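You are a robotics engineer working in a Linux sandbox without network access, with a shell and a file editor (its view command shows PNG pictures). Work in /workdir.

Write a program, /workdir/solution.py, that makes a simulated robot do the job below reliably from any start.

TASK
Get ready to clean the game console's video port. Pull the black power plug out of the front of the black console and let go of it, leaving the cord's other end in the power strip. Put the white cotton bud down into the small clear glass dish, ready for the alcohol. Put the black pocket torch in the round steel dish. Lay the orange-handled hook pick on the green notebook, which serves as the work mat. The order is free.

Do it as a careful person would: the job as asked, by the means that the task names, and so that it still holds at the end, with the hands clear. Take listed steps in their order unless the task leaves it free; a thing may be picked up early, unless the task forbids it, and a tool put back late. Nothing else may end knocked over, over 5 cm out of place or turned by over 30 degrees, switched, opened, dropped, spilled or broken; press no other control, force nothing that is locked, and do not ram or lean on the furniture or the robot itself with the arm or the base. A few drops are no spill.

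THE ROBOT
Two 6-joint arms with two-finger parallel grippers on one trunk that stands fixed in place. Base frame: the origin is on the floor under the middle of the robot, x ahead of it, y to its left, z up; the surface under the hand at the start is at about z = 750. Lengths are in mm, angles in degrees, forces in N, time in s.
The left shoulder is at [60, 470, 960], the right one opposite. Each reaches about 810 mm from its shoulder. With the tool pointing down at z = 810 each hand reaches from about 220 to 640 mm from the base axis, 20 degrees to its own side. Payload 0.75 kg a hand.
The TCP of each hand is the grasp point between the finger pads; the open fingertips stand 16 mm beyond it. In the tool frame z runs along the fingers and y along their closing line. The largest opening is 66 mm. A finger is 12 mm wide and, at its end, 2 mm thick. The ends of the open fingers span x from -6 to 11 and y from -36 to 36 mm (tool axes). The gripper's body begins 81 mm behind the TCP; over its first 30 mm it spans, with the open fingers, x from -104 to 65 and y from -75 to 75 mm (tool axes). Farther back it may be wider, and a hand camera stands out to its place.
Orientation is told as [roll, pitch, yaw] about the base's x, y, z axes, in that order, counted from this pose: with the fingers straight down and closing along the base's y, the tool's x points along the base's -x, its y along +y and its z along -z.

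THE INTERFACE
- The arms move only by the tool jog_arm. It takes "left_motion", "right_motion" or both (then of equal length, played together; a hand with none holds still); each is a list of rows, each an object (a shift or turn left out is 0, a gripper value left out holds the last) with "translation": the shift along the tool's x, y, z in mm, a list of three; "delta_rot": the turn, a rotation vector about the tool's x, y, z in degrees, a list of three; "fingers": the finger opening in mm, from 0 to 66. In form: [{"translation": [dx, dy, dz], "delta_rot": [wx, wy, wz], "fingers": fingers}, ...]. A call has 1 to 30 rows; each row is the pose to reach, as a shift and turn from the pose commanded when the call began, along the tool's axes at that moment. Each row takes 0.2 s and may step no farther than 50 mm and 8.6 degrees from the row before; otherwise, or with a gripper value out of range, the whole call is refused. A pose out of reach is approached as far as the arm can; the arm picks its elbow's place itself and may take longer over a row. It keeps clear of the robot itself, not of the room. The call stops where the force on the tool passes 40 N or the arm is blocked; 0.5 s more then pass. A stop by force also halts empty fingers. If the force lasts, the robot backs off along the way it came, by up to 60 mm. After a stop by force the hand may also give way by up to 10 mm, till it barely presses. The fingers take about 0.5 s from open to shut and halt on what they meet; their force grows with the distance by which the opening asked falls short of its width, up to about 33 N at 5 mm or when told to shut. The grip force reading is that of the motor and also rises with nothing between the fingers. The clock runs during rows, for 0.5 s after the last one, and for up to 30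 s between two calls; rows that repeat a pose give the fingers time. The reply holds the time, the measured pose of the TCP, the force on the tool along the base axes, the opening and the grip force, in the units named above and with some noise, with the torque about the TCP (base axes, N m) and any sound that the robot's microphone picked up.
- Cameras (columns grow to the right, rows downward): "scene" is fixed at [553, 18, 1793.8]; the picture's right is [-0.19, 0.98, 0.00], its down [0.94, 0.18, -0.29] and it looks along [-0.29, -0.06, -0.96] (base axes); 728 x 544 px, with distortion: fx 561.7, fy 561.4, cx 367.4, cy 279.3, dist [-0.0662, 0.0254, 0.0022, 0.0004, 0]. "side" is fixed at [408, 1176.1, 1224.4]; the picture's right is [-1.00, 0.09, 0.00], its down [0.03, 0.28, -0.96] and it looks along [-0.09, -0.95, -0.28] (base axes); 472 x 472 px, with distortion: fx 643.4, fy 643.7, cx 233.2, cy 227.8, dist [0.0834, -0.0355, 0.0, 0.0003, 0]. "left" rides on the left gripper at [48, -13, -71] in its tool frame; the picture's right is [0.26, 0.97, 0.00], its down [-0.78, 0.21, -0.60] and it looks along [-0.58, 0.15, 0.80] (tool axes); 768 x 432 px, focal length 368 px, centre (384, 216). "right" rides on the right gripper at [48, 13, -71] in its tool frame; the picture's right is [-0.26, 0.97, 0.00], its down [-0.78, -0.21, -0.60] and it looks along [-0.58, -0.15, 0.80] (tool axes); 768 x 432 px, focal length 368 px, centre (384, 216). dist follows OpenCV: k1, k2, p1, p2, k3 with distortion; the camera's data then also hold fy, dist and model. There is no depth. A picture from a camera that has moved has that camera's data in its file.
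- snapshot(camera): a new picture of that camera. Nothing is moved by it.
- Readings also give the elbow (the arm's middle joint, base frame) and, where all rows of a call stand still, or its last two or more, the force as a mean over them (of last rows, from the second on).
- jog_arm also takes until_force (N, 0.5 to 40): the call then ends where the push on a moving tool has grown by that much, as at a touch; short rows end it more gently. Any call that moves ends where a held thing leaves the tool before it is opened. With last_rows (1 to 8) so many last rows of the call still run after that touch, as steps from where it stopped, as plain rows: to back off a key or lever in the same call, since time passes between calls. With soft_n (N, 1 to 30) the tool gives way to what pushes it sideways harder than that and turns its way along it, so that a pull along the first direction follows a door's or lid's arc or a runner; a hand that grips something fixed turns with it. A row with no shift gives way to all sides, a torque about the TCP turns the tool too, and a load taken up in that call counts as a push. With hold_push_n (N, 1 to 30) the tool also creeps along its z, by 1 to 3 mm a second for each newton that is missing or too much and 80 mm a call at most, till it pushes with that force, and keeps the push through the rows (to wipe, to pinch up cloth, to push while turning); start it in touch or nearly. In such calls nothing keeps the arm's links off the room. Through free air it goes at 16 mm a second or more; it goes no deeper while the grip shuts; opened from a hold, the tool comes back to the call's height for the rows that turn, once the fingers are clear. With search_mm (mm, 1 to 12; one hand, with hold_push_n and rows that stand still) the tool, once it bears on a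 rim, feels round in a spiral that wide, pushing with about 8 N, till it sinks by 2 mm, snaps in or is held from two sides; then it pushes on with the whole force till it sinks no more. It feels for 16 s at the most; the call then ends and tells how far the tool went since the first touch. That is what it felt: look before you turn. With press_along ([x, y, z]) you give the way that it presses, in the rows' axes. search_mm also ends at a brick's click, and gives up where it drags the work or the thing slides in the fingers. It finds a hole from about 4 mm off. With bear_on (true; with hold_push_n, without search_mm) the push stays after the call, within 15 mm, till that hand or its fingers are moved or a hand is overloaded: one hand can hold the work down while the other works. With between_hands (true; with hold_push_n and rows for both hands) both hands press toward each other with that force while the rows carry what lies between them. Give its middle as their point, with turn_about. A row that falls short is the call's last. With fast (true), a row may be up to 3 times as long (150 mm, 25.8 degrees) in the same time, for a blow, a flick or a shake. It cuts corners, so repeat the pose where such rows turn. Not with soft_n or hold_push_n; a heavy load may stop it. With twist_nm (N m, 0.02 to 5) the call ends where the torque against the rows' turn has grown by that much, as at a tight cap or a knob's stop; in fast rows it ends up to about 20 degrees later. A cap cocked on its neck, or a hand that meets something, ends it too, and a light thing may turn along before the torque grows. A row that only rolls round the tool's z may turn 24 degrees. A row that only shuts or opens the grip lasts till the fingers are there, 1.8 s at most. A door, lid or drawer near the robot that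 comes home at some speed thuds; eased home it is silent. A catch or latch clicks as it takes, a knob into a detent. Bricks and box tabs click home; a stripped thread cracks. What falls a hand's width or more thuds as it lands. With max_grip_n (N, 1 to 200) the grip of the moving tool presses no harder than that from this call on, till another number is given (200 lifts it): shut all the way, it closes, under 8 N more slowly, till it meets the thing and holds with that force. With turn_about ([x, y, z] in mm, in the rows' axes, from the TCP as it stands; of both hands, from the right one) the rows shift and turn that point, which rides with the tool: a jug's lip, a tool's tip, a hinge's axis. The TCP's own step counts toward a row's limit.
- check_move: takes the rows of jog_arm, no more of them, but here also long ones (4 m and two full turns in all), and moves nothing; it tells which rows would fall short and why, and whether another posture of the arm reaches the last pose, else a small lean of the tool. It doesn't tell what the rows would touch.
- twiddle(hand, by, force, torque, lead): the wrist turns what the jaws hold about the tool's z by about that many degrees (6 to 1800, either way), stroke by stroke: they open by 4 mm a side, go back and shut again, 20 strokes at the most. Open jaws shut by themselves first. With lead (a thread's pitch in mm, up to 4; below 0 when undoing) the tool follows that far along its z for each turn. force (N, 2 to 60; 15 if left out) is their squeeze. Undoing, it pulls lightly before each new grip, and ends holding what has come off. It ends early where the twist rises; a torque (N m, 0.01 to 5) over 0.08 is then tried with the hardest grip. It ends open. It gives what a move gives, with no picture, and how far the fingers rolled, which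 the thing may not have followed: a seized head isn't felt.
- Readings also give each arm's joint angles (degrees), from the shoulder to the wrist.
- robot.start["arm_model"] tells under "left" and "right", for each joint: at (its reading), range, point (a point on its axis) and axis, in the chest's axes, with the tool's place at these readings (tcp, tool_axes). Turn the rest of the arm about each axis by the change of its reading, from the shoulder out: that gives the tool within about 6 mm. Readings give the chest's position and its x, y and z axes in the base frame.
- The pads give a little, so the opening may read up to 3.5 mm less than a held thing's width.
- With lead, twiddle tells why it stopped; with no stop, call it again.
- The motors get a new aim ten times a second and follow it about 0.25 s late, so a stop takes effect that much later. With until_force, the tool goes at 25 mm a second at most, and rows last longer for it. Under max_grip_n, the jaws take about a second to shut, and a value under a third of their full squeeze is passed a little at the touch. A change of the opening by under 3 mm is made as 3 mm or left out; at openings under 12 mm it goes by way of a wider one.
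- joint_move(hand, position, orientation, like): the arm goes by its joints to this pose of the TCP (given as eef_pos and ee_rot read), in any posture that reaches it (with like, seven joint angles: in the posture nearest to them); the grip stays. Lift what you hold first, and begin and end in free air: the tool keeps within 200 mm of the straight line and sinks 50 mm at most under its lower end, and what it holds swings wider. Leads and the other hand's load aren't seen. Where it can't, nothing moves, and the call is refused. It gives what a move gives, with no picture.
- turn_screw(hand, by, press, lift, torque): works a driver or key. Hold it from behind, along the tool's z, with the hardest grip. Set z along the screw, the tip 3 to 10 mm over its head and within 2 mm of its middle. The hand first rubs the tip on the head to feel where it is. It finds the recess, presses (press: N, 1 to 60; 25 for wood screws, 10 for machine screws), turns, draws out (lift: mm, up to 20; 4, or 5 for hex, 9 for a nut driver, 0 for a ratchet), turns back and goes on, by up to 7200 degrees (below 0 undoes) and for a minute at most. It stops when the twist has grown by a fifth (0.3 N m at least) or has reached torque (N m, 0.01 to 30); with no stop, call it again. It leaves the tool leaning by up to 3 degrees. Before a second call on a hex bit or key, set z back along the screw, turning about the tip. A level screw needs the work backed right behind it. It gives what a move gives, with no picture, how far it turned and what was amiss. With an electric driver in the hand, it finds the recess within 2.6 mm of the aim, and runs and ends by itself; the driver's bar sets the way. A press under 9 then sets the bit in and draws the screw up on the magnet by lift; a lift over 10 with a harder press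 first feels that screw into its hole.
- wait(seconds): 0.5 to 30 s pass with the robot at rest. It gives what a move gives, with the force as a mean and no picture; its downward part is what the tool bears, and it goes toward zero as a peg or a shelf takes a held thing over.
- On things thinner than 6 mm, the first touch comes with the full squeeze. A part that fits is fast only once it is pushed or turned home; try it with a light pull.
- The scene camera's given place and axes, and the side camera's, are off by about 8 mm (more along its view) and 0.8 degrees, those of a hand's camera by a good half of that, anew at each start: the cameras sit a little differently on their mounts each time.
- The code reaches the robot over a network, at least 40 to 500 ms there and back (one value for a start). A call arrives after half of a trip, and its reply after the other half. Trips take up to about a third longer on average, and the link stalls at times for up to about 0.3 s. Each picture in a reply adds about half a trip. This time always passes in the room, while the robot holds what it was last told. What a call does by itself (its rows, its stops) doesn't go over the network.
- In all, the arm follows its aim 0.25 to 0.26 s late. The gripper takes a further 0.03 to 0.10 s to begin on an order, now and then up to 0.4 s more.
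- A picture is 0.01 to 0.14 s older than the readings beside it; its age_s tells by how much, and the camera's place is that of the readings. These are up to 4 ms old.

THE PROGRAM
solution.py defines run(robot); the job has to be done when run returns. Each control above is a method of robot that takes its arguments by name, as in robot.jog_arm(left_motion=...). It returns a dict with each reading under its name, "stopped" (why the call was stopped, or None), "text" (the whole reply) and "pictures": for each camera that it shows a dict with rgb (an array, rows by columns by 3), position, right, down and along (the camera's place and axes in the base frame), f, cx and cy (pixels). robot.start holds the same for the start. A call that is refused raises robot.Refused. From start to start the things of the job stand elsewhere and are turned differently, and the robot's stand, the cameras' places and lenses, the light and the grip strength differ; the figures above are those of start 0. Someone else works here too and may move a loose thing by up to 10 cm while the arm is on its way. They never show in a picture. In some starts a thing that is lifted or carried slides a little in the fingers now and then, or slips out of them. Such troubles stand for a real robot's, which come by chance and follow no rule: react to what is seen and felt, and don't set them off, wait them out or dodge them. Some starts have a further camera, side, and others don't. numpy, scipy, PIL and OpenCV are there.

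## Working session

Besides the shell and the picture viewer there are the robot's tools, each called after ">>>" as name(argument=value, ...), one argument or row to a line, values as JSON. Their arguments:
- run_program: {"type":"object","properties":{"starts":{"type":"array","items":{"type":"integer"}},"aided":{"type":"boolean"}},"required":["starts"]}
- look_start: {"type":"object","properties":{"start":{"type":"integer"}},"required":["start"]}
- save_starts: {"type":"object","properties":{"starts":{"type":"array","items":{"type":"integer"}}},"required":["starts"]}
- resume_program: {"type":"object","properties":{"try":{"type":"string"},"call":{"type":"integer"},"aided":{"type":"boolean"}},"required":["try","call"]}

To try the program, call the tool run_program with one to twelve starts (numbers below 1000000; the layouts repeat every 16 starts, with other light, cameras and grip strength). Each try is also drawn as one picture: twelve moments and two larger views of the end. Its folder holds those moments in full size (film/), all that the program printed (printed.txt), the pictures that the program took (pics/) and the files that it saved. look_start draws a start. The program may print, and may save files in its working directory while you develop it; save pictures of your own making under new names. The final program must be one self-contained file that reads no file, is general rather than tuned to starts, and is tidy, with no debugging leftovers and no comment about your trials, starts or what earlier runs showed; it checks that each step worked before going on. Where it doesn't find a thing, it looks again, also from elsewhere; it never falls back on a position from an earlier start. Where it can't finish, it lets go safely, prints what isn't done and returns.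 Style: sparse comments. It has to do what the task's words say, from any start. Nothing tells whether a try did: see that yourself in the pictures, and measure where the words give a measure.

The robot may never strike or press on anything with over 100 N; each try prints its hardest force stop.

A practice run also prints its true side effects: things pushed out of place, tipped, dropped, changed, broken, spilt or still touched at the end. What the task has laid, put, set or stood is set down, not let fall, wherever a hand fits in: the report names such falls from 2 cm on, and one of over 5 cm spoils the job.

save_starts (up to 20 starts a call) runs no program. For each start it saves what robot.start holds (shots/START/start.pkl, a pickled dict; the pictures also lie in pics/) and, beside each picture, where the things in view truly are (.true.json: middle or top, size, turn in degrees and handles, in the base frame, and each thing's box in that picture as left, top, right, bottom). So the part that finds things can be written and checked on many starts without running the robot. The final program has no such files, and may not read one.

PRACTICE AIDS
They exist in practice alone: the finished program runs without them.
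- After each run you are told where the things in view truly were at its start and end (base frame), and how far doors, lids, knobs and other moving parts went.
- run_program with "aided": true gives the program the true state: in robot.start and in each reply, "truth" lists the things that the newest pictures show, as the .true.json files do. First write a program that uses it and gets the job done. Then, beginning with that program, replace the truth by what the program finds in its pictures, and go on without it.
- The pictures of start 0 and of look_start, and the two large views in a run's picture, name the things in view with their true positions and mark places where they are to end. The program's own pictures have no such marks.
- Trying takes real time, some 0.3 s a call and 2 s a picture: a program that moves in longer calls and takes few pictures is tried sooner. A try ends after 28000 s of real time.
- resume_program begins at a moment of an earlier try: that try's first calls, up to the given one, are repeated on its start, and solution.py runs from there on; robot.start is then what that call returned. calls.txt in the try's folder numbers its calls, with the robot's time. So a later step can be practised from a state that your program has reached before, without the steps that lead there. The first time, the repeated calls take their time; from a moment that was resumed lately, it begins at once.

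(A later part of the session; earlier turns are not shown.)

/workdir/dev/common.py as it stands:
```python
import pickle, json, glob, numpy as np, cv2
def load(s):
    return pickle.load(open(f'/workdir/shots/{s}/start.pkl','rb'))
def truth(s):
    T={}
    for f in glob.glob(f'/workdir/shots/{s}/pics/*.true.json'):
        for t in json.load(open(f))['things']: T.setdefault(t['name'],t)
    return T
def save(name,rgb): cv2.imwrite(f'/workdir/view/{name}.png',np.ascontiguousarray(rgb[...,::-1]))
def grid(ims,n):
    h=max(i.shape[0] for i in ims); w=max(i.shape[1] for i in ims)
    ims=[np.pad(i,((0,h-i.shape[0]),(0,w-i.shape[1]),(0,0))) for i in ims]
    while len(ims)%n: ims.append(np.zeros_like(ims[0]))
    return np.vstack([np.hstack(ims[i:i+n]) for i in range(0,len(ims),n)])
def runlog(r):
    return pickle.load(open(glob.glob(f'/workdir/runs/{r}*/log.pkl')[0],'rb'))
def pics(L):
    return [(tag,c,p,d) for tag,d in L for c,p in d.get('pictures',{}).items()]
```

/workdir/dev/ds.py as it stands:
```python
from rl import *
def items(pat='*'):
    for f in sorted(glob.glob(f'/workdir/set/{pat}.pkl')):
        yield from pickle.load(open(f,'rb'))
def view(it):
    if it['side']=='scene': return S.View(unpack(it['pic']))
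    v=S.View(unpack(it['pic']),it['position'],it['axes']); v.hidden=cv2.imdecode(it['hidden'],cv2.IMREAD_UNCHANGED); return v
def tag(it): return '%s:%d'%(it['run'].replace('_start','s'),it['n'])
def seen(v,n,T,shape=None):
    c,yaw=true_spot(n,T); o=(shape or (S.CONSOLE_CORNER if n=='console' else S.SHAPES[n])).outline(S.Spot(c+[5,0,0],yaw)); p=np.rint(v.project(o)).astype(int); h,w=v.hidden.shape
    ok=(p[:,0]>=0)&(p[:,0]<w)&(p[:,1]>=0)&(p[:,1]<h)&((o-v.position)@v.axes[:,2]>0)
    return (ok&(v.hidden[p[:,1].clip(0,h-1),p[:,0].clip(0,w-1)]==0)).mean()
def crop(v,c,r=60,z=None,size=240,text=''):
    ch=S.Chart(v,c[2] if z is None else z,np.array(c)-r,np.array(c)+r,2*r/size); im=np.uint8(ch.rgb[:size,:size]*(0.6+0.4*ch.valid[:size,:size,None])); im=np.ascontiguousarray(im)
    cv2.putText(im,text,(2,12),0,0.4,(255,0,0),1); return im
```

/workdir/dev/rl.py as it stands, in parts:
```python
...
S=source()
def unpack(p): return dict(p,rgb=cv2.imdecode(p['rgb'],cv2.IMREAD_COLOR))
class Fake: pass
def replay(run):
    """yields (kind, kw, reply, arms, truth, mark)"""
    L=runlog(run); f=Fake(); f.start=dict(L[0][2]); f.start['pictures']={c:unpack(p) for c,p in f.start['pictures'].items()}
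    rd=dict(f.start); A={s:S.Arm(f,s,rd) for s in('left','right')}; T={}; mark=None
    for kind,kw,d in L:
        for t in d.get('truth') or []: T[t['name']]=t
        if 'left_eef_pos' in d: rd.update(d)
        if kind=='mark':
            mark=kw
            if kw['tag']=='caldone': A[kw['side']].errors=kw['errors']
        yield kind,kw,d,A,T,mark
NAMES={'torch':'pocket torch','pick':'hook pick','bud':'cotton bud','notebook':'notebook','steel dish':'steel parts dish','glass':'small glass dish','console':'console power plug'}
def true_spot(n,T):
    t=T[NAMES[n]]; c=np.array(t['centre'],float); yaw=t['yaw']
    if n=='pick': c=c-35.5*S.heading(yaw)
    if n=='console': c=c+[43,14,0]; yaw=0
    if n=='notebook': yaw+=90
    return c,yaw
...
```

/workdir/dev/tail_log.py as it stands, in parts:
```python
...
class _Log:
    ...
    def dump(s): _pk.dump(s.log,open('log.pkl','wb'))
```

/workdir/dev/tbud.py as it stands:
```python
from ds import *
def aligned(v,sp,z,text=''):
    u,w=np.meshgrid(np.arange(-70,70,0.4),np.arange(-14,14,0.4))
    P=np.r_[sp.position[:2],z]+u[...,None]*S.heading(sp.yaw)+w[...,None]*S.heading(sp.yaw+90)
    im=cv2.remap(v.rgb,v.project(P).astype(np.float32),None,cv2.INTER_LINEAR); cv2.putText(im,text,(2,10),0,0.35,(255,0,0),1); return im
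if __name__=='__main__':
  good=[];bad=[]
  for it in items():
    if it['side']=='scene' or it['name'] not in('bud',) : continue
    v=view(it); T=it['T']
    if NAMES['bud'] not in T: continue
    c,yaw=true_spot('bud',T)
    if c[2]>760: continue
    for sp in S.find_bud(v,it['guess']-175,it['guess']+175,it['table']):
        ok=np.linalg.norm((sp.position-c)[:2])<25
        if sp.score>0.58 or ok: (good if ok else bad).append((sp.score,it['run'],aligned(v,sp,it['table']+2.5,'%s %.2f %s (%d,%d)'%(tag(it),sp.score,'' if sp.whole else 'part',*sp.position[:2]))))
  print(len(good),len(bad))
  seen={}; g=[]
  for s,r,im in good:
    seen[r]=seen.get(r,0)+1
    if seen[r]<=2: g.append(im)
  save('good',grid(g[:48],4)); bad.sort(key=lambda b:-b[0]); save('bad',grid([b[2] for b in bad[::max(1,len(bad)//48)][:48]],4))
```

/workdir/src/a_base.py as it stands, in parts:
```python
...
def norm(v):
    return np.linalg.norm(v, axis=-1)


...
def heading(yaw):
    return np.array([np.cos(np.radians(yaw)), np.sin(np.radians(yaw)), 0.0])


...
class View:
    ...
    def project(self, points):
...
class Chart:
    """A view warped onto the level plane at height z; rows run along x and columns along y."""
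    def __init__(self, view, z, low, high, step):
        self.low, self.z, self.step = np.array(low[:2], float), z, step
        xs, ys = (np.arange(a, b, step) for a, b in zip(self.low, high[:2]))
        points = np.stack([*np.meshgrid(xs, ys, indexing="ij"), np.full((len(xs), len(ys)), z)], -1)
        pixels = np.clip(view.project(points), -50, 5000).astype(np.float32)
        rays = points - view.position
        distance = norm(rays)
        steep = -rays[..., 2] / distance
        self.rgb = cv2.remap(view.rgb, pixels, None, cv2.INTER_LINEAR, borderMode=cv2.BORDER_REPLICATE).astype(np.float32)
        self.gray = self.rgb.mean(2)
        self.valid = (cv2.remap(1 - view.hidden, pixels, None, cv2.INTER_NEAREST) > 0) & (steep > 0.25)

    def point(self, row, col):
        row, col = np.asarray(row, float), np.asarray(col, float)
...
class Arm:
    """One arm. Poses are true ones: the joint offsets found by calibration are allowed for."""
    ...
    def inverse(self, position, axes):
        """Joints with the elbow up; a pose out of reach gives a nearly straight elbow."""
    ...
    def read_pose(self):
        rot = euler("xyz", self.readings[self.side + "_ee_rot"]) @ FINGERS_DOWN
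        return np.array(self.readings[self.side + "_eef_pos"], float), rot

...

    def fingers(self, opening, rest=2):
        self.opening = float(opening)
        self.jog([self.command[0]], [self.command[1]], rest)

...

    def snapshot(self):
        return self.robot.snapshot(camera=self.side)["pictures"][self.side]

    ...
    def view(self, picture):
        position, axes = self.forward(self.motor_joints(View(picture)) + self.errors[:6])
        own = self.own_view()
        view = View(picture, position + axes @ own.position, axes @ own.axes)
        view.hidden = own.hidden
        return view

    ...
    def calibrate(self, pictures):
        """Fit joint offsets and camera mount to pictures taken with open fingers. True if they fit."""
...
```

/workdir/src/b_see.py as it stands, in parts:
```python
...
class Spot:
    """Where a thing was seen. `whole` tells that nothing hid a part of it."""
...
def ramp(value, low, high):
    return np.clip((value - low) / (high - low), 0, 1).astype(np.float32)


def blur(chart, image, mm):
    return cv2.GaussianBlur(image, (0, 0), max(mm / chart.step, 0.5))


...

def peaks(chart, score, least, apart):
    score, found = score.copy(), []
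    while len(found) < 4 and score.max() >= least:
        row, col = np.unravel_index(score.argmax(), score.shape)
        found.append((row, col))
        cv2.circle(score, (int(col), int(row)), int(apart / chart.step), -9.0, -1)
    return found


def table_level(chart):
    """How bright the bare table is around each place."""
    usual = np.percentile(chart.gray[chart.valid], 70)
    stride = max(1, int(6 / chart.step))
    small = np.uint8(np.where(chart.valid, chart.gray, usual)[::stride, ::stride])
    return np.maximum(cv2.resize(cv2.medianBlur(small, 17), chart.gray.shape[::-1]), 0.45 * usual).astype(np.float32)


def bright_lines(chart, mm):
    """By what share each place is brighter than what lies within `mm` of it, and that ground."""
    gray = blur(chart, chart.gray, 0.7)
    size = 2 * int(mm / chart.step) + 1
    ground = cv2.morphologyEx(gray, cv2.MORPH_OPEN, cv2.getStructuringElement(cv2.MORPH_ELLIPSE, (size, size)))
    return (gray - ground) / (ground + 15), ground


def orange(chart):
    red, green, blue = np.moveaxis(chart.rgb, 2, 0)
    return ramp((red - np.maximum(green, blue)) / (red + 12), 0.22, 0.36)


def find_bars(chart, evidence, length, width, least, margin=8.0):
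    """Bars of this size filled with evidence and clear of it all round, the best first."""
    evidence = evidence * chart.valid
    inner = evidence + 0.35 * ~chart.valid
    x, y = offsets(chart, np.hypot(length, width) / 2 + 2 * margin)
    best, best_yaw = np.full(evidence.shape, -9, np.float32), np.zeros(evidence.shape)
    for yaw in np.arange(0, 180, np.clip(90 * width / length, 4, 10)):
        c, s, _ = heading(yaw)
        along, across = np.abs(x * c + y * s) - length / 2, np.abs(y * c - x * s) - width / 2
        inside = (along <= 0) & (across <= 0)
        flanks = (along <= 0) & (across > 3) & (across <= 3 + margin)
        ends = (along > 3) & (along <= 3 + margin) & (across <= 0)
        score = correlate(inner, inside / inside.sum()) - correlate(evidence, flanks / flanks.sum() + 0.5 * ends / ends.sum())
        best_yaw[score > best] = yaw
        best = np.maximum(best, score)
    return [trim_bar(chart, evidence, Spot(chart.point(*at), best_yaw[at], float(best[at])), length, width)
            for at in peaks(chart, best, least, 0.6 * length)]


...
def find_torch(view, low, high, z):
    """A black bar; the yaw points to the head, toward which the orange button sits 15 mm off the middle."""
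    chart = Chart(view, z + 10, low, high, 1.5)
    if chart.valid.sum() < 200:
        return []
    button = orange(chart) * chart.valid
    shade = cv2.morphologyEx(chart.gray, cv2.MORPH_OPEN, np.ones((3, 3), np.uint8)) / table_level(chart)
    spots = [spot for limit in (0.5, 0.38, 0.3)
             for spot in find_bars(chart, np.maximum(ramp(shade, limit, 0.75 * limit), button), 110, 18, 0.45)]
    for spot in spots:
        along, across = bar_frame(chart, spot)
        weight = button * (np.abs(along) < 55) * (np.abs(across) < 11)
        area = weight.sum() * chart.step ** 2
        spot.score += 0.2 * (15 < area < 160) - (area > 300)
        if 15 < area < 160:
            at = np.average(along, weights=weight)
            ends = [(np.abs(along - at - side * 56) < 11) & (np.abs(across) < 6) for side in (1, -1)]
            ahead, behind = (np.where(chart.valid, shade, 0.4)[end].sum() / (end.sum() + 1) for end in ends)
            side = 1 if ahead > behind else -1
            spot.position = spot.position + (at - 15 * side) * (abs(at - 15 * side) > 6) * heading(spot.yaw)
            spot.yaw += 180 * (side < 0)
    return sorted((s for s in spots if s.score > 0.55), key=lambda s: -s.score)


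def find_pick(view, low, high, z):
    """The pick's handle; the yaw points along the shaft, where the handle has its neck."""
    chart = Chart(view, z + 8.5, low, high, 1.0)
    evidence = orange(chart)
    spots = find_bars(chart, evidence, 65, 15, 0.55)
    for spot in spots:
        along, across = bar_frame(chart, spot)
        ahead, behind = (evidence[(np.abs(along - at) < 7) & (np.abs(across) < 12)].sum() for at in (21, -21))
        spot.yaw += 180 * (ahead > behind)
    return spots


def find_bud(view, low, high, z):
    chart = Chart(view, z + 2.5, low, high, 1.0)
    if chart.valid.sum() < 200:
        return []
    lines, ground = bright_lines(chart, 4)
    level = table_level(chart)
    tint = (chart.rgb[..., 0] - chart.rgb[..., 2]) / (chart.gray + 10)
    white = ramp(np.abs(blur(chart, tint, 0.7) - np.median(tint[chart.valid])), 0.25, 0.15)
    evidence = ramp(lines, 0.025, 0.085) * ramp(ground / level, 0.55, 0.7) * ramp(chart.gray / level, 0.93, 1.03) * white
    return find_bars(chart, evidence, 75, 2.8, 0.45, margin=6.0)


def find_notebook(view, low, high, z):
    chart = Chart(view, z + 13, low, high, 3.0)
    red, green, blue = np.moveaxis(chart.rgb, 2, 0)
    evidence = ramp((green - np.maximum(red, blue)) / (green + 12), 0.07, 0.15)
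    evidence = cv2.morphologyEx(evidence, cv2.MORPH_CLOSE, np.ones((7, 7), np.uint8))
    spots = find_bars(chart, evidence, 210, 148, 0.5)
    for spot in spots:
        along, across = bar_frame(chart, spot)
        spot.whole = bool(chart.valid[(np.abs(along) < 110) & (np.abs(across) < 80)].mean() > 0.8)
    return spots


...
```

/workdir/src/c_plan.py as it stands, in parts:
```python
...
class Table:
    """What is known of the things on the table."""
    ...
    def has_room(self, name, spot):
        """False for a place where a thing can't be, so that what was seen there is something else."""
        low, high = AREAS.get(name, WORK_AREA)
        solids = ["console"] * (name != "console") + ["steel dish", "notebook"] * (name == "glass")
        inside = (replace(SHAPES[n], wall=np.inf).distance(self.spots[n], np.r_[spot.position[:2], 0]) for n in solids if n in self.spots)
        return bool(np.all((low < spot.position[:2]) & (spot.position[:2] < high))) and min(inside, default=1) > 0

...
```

View /workdir/view/good.png

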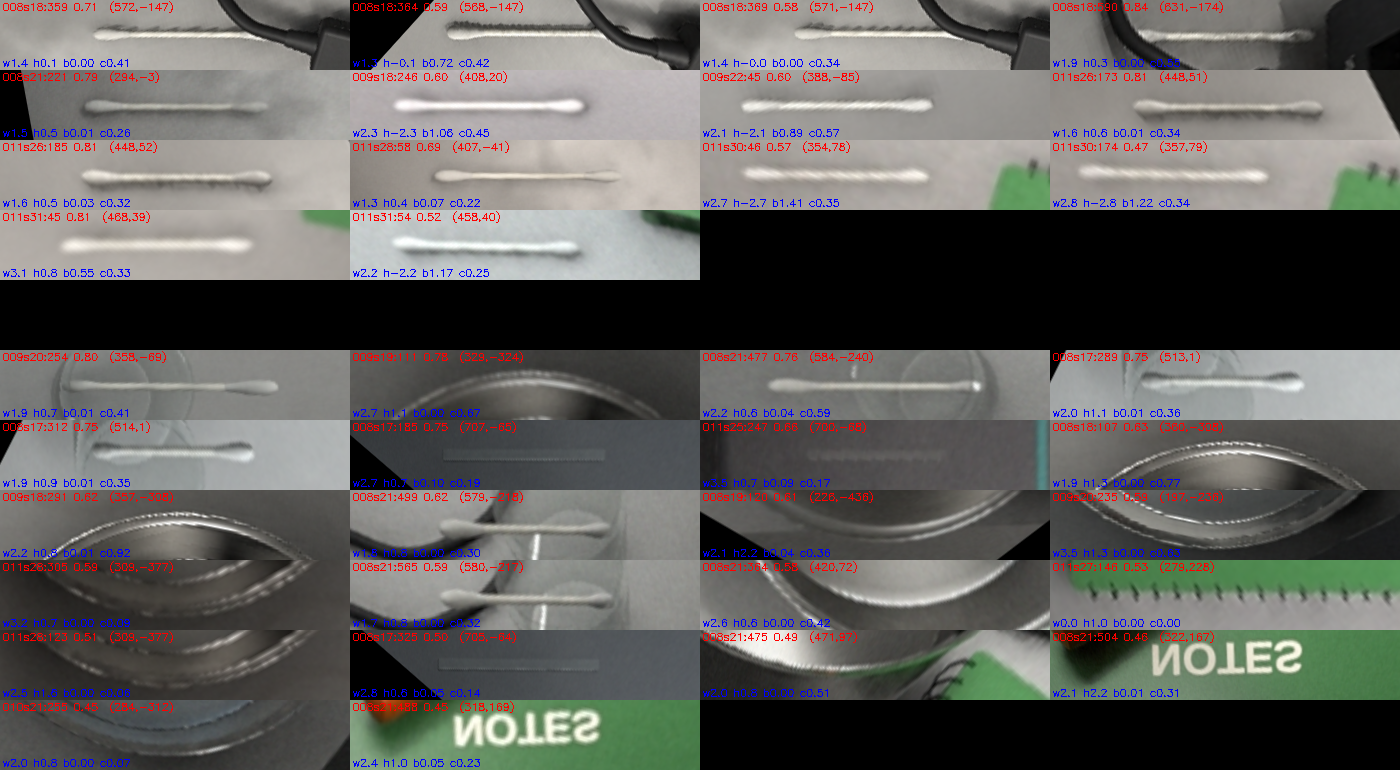

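```bash
cd /workdir; cp -r src src_v2; cat > dev/ed.py <<'E'
def sub(f,a,b):
    f='/workdir/src/'+f; s=open(f).read(); assert s.count(a)==1,(s.count(a),a); open(f,'w').write(s.replace(a,b))
def cut(f,a,b,new):
    f='/workdir/src/'+f; s=open(f).read(); assert s.count(a)==1,(s.count(a),a); i=s.index(a); j=s.index(b,i) if b else len(s); open(f,'w').write(s[:i]+new+s[j:])
E
cd dev; python3 - <<'E'
from ed import *
sub('a_base.py','''& (steep > 0.25)
''','''& (steep > 0.25)
        self.valid[:3] = self.valid[-3:] = self.valid[:, :3] = self.valid[:, -3:] = False
''')
cut('b_see.py','def find_bud(','def find_notebook','''def bud_flaws(view, spot):
    """How unlike a bud a bright line is: a bud is straight, swells at both ends and stops there."""
    along, across = np.arange(-50, 50, 0.5), np.arange(-7, 7.1, 0.4)
    points = spot.position + along[:, None, None] * heading(spot.yaw) + across[:, None] * heading(spot.yaw + 90)
    pixels = np.clip(view.project(points), -50, 5000).astype(np.float32)
    shown = cv2.remap(1 - view.hidden, pixels, None, cv2.INTER_NEAREST).all(1)
    rgb = cv2.remap(view.rgb, pixels, None, cv2.INTER_LINEAR, borderMode=cv2.BORDER_REPLICATE).astype(np.float32)
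    gray = cv2.GaussianBlur(rgb.mean(2), (0, 0), 0.5, sigmaY=3)
    ground = np.maximum(gray[:, :6].mean(1), gray[:, -6:].mean(1))
    excess = np.maximum(gray[:, 6:-6] - ground[:, None], 0)
    shaft = shown & (np.abs(along) < 22)
    if shaft.sum() < 20:
        return 0.2
    peak = excess.max(1) + 1e-3
    width, peak = 0.4 * excess.sum(1) / peak, peak / np.median(peak[shaft])
    flaws = 0.4 * ramp(np.percentile(np.abs(across[6:-6][excess[shaft].argmax(1)]), 85), 1.2, 2.2)
    for side in (1, -1):
        head, past = ((side * along > low) & (side * along < high) for low, high in ((25, 37), (42, 48)))
        if shown[head].all() and norm(view.position - spot.position) < 600:
            flaws += 0.2 * ramp((width * (peak > 0.35))[head].max() - np.median(width[shaft]), 0.8, 0.3)
        if shown[past].all():
            flaws += 0.4 * max(ramp(np.median(peak[past]), 0.25, 0.6), orange(rgb[past]).mean())
    return float(flaws)


def find_bud(view, low, high, z):
    chart = Chart(view, z + 2.5, low, high, 1.0)
    if chart.valid.sum() < 200:
        return []
    lines, ground = bright_lines(chart, 4)
    level = table_level(chart)
    tint = (chart.rgb[..., 0] - chart.rgb[..., 2]) / (chart.gray + 10)
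    white = ramp(np.abs(blur(chart, tint, 0.7) - np.median(tint[chart.valid])), 0.25, 0.15)
    evidence = ramp(lines, 0.025, 0.085) * ramp(ground / level, 0.55, 0.7) * ramp(chart.gray / level, 0.93, 1.03) * white
    spots = find_bars(chart, evidence, 75, 2.8, 0.45, margin=6.0, most=10)
    for spot in spots:
        spot.score -= bud_flaws(view, spot)
    return sorted((s for s in spots if s.score > 0.3), key=lambda s: -s.score)


''')
sub('b_see.py','''def orange(chart):
    red, green, blue = np.moveaxis(chart.rgb, 2, 0)''','''def orange(rgb):
    red, green, blue = np.moveaxis(rgb, 2, 0)''')
sub('b_see.py','button = orange(chart) *','button = orange(chart.rgb) *')
sub('b_see.py','evidence = orange(chart)\n','evidence = orange(chart.rgb)\n')
sub('b_see.py','''def peaks(chart, score, least, apart):''','''def peaks(chart, score, least, apart, most=4):''')
sub('b_see.py','len(found) < 4 and','len(found) < most and')
sub('b_see.py','least, margin=8.0):','least, margin=8.0, most=4):')
sub('b_see.py','peaks(chart, best, least, 0.6 * length)]','peaks(chart, best, least, 0.6 * length, most)]')
E
cat > tbud2.py <<'E'
from ds import *
from tbud import aligned
from multiprocessing import Pool
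def work(it):
    v=view(it); T=it['T']; out=[]
    c,yaw=true_spot('bud',T)
    lo,hi=(it['guess']-175,it['guess']+175) if it['side']!='scene' else S.WORK_AREA
    W=S.Table(); W.spots={n:S.Spot(*true_spot(n,T)) for n in('console',) if NAMES[n] in T}
    got=False
    for sp in S.find_bud(v,lo,hi,it['table']):
        ok=np.linalg.norm((sp.position-c)[:2])<(25 if c[2]<760 else 90)
        if (ok and c[2]>760) or not W.has_room('bud',sp): continue
        got|=ok
        out.append((ok,it['side']=='scene',sp.whole,sp.score,S.bud_flaws(v,sp),tag(it),it['name'],aligned(v,sp,it['table']+2.5,'%s %.2f f%.2f %s (%d,%d)'%(tag(it),sp.score,S.bud_flaws(v,sp),'' if sp.whole else 'part',*sp.position[:2]))))
    if not got and c[2]<760 and it['name']=='bud' and seen(v,'bud',T)>0.9: out.append((True,False,True,0,0,tag(it),'bud',aligned(v,S.Spot(c,yaw),752.5,tag(it)+' MISS')))
    return out
if __name__=='__main__':
    cv2.setNumThreads(1)
    its=[it for it in items() if NAMES['bud'] in it['T'] and not (it['run']=='011_start29' and it['n']%4) and not (it['run'].startswith('010') and it['n']%3) and (it['name'] in('bud',None) or it['n']%3==0)]
    with Pool(2) as p: R=sum(p.map(work,its),[])
    pickle.dump(R,open('/tmp/R.pkl','wb')); np.set_printoptions(precision=2)
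    for ok in(1,0):
      for sc in(0,1):
        for wh in(1,0):
          A=[r[3] for r in R if r[0]==ok and r[1]==sc and r[2]==wh]
          if A: print('ok',ok,'scene',sc,'whole',wh,len(A),np.percentile(A,[0,5,10,50,90,95,100]))
    g=sorted([r for r in R if r[0] and r[2] and not r[1]],key=lambda r:r[3])[:20]; b=sorted([r for r in R if not r[0]],key=lambda r:-r[3])[:24]
    save('good',grid([r[7] for r in g]+[np.zeros((70,350,3),np.uint8)]*4+[r[7] for r in b],4))
E
time python3 tbud2.py
```

```text
ok 1 scene 0 whole 1 105 [0.   0.69 0.73 0.87 0.95 0.96 0.98]
ok 1 scene 0 whole 0 42 [0.33 0.38 0.4  0.65 0.85 0.87 0.95]
ok 1 scene 1 whole 1 32 [0.55 0.87 0.94 0.99 1.   1.   1.  ]
ok 0 scene 0 whole 1 22 [0.31 0.31 0.32 0.41 0.58 0.7  0.72]
ok 0 scene 0 whole 0 27 [0.3  0.3  0.31 0.44 0.68 0.68 0.69]
ok 0 scene 1 whole 1 43 [0.33 0.36 0.36 0.46 0.57 0.64 0.68]
ok 0 scene 1 whole 0 2 [0.32 0.34 0.36 0.5  0.65 0.67 0.68]
real	2m55.494s
user	5m23.186s
sys	0m1.317s
```

View /workdir/view/good.png

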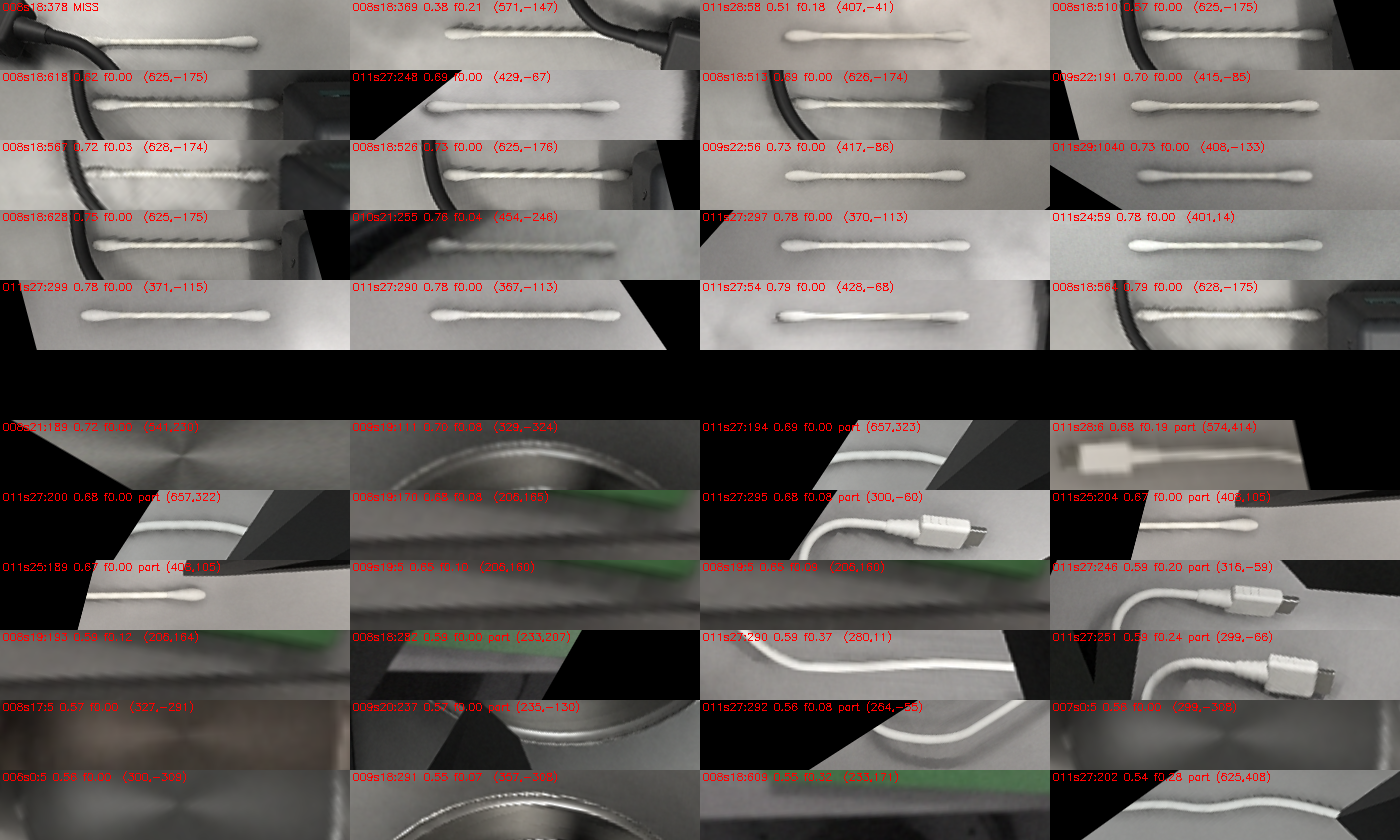

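```bash
cd /workdir/dev; python3 - <<'E'
from ed import *
sub('b_see.py','''    shaft = shown & (np.abs(along) < 22)
    if shaft''','''    shaft = shown & (np.abs(along) < 26)
    if shaft''')
sub('b_see.py','''    for side in (1, -1):
        head, past''','''    close, thickness = norm(view.position - spot.position) < 600, np.median(width[shaft])
    flaws += 0.3 * close * ramp(thickness, 2.6, 3.6)
    for side in (1, -1):
        head, past''')
sub('b_see.py','''        if shown[head].all() and norm(view.position - spot.position) < 600:
            flaws += 0.2 * ramp((width * (peak > 0.35))[head].max() - np.median(width[shaft]), 0.8, 0.3)''','''        if close and shown[head].all():
            flaws += 0.2 * ramp((width * (peak > 0.35))[head].max() - thickness, 0.8, 0.3)''')
E
cd ../runs; for d in 00[6-9]* 011*; do echo $d; grep -E "calibrate\(" $d/trace.txt | sed -E 's/.*calibrate//' ; done | paste - - - | cut -c1-200; grep -E "touch|TROUBLE" 011_start29/trace.txt | head -20 | cut -c1-160
```

```text
006_start0	(left,..) -> True [  0.1   0.2   0.2  -0.3  -2.5  -0.2 -10.4   1.1   7.4   0.3  -0.   -0.2]	(right,..) -> True [ 0.9  0.  -0.3 -2.  -0.6 -0.9  2.1  1.8 -5.   0.2  0.9  0.1]
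007_start0	(left,..) -> True [  0.1   0.4   0.4  -0.3  -2.9  -0.3 -10.5   1.    7.4   0.2  -0.   -0.2]	(right,..) -> True [ 0.9 -0.  -0.3 -2.  -0.6 -0.7  2.1  1.5 -5.2  0.1  0.9  0. ]
008_start17	(left,..) -> True [ 0.5 -0.4 -0.4 -1.2  2.6 -2.5  3.4  1.4 -4.1  0.2  0.3  0.2]	(right,..) -> True [ 0.1  0.5 -0.2 -0.2 -2.5 -0.8 -5.2 -2.3  5.2  0.4  0.1  0.4]
008_start18	(left,..) -> True [-0.1  0.7 -0.3  0.2 -2.5 -0.5 -4.1  1.1  4.9 -0.1  0.4 -0.4]	(right,..) -> True [-0.8  0.6 -0.5  1.9 -1.  -0.7  4.2 -0.9 -5.1 -0.5  0.5  0.1]
008_start19	(left,..) -> True [-0.3  0.7 -0.2  0.8 -0.1 -0.1 -5.1  2.7  3.1  0.5  0.1 -0. ]	(right,..) -> True [-1.1  0.4  0.1  2.5 -0.8 -1.5 -9.8 -3.8  4.3 -0.3 -0.2  0.4]
008_start21	(left,..) -> True [-0.5 -0.6  0.   1.2  0.6 -0.9  2.2  0.5 -8.9  0.4 -0.2 -0.2]	(right,..) -> True [ 0.2  0.6  0.2 -0.5 -3.3 -1.6 -2.3  3.1  2.7 -0.   0.3  0.4]
009_start18	(left,..) -> True [-0.1  0.4 -0.5  0.2 -2.2 -0.5 -3.9  1.2  5.  -0.1  0.2 -0.4]	(right,..) -> True [-0.8  0.5 -0.5  1.9 -0.9 -0.7  4.2 -1.  -4.9 -0.5  0.5  0.2]
009_start19	(left,..) -> True [-0.4  0.3 -0.2  0.8  0.1 -0.3 -5.3  2.9  3.6  0.6  0.1  0. ]	(right,..) -> True [ -1.1   0.5  -0.1   2.5  -0.6  -1.6 -10.   -3.9   4.5  -0.3  -0.2   0.6]
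009_start20	(left,..) -> True [ 0.3  0.7  0.4 -0.6 -1.  -1.6 -4.9  1.3  2.9 -0.1  0.7 -0. ]	(right,..) -> True [ 2.2 -0.6  0.6 -5.1  0.5 -2.9 -8.7 -2.7  5.7 -0.1  0.1  0.1]
009_start21	(left,..) -> True [-0.5 -0.5 -0.1  1.2  0.6 -0.7  2.2  0.4 -8.8  0.4 -0.2 -0.3]	(right,..) -> True [ 0.2  0.8  0.3 -0.5 -3.4 -1.5 -2.2  3.   2.5 -0.1  0.3  0.4]
009_start22	(left,..) -> True [-1.9 -0.1  0.1  4.4 -0.3 -1.4 -2.7  1.7 -2.9 -0.1  0.4 -0.3]	(right,..) -> True [-0.4  1.  -0.2  0.9 -3.   1.7 -4.3 -2.7  1.5  0.4  0.1 -0.1]
009_start23	(left,..) -> True [ 0.8  0.2 -0.2 -1.7  2.1  0.7  2.1  1.9 -3.3  0.4  0.9 -0.4]	(right,..) -> True [ 2.7 -0.3  0.  -6.4 -0.4  2.3 -0.6 -4.1  2.  -0.2 -0.4  0.1]
011_start24	(left,..) -> True [-1.4 -0.2  0.1  3.2  1.3 -1.9  1.5 -0.5 -1.2  0.5  0.2 -0.4]	(right,..) -> True [-1.   0.3  0.3  2.4  1.1 -1.5  7.9 -3.5 -5.1 -0.2 -0.2  0. ]
011_start25	(left,..) -> True [  0.8   0.2  -0.2  -1.9   1.5   2.2 -12.1  -2.3   0.4   0.7   0.4  -0.4]	(right,..) -> True [ 1.9  0.4 -0.3 -4.6 -2.9 -3.3 -9.2 -0.5 12.   0.1  0.5  0.1]
011_start26	(left,..) -> True [ 0.1 -0.1 -0.2 -0.2 -0.2  2.1 -3.8  3.5  3.6  0.1  0.4 -0.4]	(right,..) -> True [ 0.6 -0.2  0.3 -1.3  1.8  2.7 -2.9 -4.9  1.9  0.5  0.4 -0.1]
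011_start27	(left,..) -> True [ 0.7 -0.3  0.4 -1.6 -0.7  3.9 -6.3  1.2  0.8  0.3 -0.  -0.4]	(right,..) -> True [ 1.7 -0.1  0.3 -3.9  1.3 -1.1 -7.1  1.1  1.7 -0.5  0.5 -0. ]
011_start28	(left,..) -> True [-1.   0.4  0.   2.4 -2.4  3.6 -5.4 -4.5 -0.7  0.4  0.2 -0.3]	(right,..) -> True [ 0.1  0.4 -0.3 -0.3 -1.9  0.1 -1.3 -0.6 -2.3 -0.2  0.3  0.2]
011_start29	(left,..) -> True [ 0.1  0.3 -0.2 -0.4 -2.7  1.4  0.9 -0.3 -5.9  0.   0.6 -0. ]	(right,..) -> True [ 0.6  1.4  0.5 -1.4 -2.5 -1.1 -9.  -0.2  5.7 -0.3  0.6  0.5]
011_start30	(left,..) -> True [ 0.3  0.8  0.1 -0.8 -1.7 -0.8 -2.8  8.3 -2.8  0.2  0.5 -0.4]	(right,..) -> True [-0.3 -0.4  0.   0.6  0.2  2.9  2.4 -1.6  0.6  0.4 -0.2  0.2]
011_start31	(left,..) -> True [ 0.9  0.1 -0.3 -2.1  0.4  2.5 -3.4 -4.9 -4.4  0.4  0.9 -0.1]	(right,..) -> True [ 0.2  0.6 -0.3 -0.4 -1.8  1.2 -3.2 -3.9 -2.2 -0.   0.7  0.5]
 160.0 c80 touch(right,[483.4, -268.8, 766.0],R(y-91 t-0)) TROUBLE the right hand found nothing under it
 160.0 c80 take(torch) TROUBLE the right hand found nothing under it
 205.3 c110 touch(right,[479.5, -268.3, 766.0],R(y90 t-0)) TROUBLE the right hand found nothing under it
 205.3 c110 take(torch) TROUBLE the right hand found nothing under it
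 252.9 c142 touch(right,[483.3, -268.6, 766.0],R(y-91 t-0)) TROUBLE the right hand found nothing under it
 252.9 c142 take(torch) TROUBLE the right hand found nothing under it
 304.7 c174 touch(right,[483.3, -268.1, 766.0],R(y-91 t-0)) TROUBLE the right hand found nothing under it
 304.7 c174 take(torch) TROUBLE the right hand found nothing under it
 353.0 c205 touch(right,[483.5, -269.1, 766.0],R(y-91 t-0)) TROUBLE the right hand found nothing under it
 353.0 c205 take(torch) TROUBLE the right hand found nothing under it
 399.8 c235 touch(right,[483.6, -268.6, 766.0],R(y-91 t-0)) TROUBLE the right hand found nothing under it
 399.8 c235 take(torch) TROUBLE the right hand found nothing under it
 449.5 c267 touch(right,[483.5, -268.2, 766.0],R(y-91 t-0)) TROUBLE the right hand found nothing under it
 449.5 c267 take(torch) TROUBLE the right hand found nothing under it
 497.9 c298 touch(right,[483.6, -268.5, 766.0],R(y-91 t-0)) TROUBLE the right hand found nothing under it
 497.9 c298 take(torch) TROUBLE the right hand found nothing under it
 545.9 c329 touch(right,[483.2, -268.7, 766.0],R(y-91 t-0)) TROUBLE the right hand found nothing under it
 545.9 c329 take(torch) TROUBLE the right hand found nothing under it
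 571.8 c343 unplug() TROUBLE the fingers did not shut on the plug
 592.9 c355 unplug() TROUBLE the fingers did not shut on the plug
```

```bash
cd /workdir/dev; cat > mkcal.py <<'E'
from rl import *
import re
from multiprocessing import Pool
def work(run):
    out=f'/workdir/cal/{run}.pkl'
    if os.path.exists(out): return
    tr=open(f'/workdir/runs/{run}/trace.txt').read().split('\n')
    # calls at which the fingers shut after a touch
    shut={}; name=None
    for k,l in enumerate(tr):
        m=re.search(r'> take\((\w+)',l)
        if m: name=m[1]
        m=re.search(r'c(\d+) touch\((\w+),.*-> ',l)
        if m and name and 'fingers(' in tr[k+1] and ',0)' in tr[k+1]: shut[int(m[1])-1]=(m[2],name)
        m=re.search(r'take\(\w+\) (->|TR)',l)
        if m: name=None
    P={'left':[],'right':[]}; done=set(); touches=[]; n=0; E={}
    for kind,kw,d,A,T,mark in replay(run):
        n+=kind not in('mark','start')
        if kind=='start': st={k:v for k,v in d.items()}
        if kind=='snapshot' and kw['camera'] in P and kw['camera'] not in done: P[kw['camera']].append(d['pictures'][kw['camera']])
        if kind=='mark' and kw['tag']=='caldone' and kw['ok']: done.add(kw['side']); E[kw['side']]=kw['errors']
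        if kind=='jog_arm' and n in shut:
            a=A[shut[n][0]]; t=T.get(NAMES[shut[n][1]])
            if t and t['centre'][2]<762: touches.append((a.side,shut[n][1],a.inverse(*a.read_pose()),a.gap))
    tracks={}
    f=Fake(); f.start=dict(st); f.start['pictures']={c:unpack(p) for c,p in st['pictures'].items()}
    o=S.feature_tracks
    for s in P:
        def ft(v): tracks[s]=o(v); return tracks[s]
        S.feature_tracks=ft; S.Arm(f,s,dict(f.start)).calibrate([unpack(p) for p in P[s]])
    S.feature_tracks=o
    pickle.dump(dict(start=st,P=P,touches=touches,E=E,tracks=tracks),open(out,'wb')); print(run,len(touches),flush=True)
if __name__=='__main__':
    os.makedirs('/workdir/cal',exist_ok=True); cv2.setNumThreads(1)
    runs=[d.split('/')[-2] for d in sorted(glob.glob('/workdir/runs/*/trace.txt')) if int(d.split('/')[-2][:3])>=7]
    with Pool(2) as p: p.map(work,runs,1)
E
time python3 mkcal.py | tr '\n' ' '
```

```text
008_start17 3 007_start0 3 008_start18 8 008_start19 3 008_start21 5 009_start18 4 009_start19 4 009_start20 3 009_start21 4 009_start22 3 009_start23 3 010_start21 13 010_start24 14 011_start24 3 011_start25 3 011_start26 4 011_start28 5 011_start27 6 011_start29 1 011_start30 3 011_start31 3 
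real	1m44.327s
user	3m4.675s
sys	0m13.054s
```

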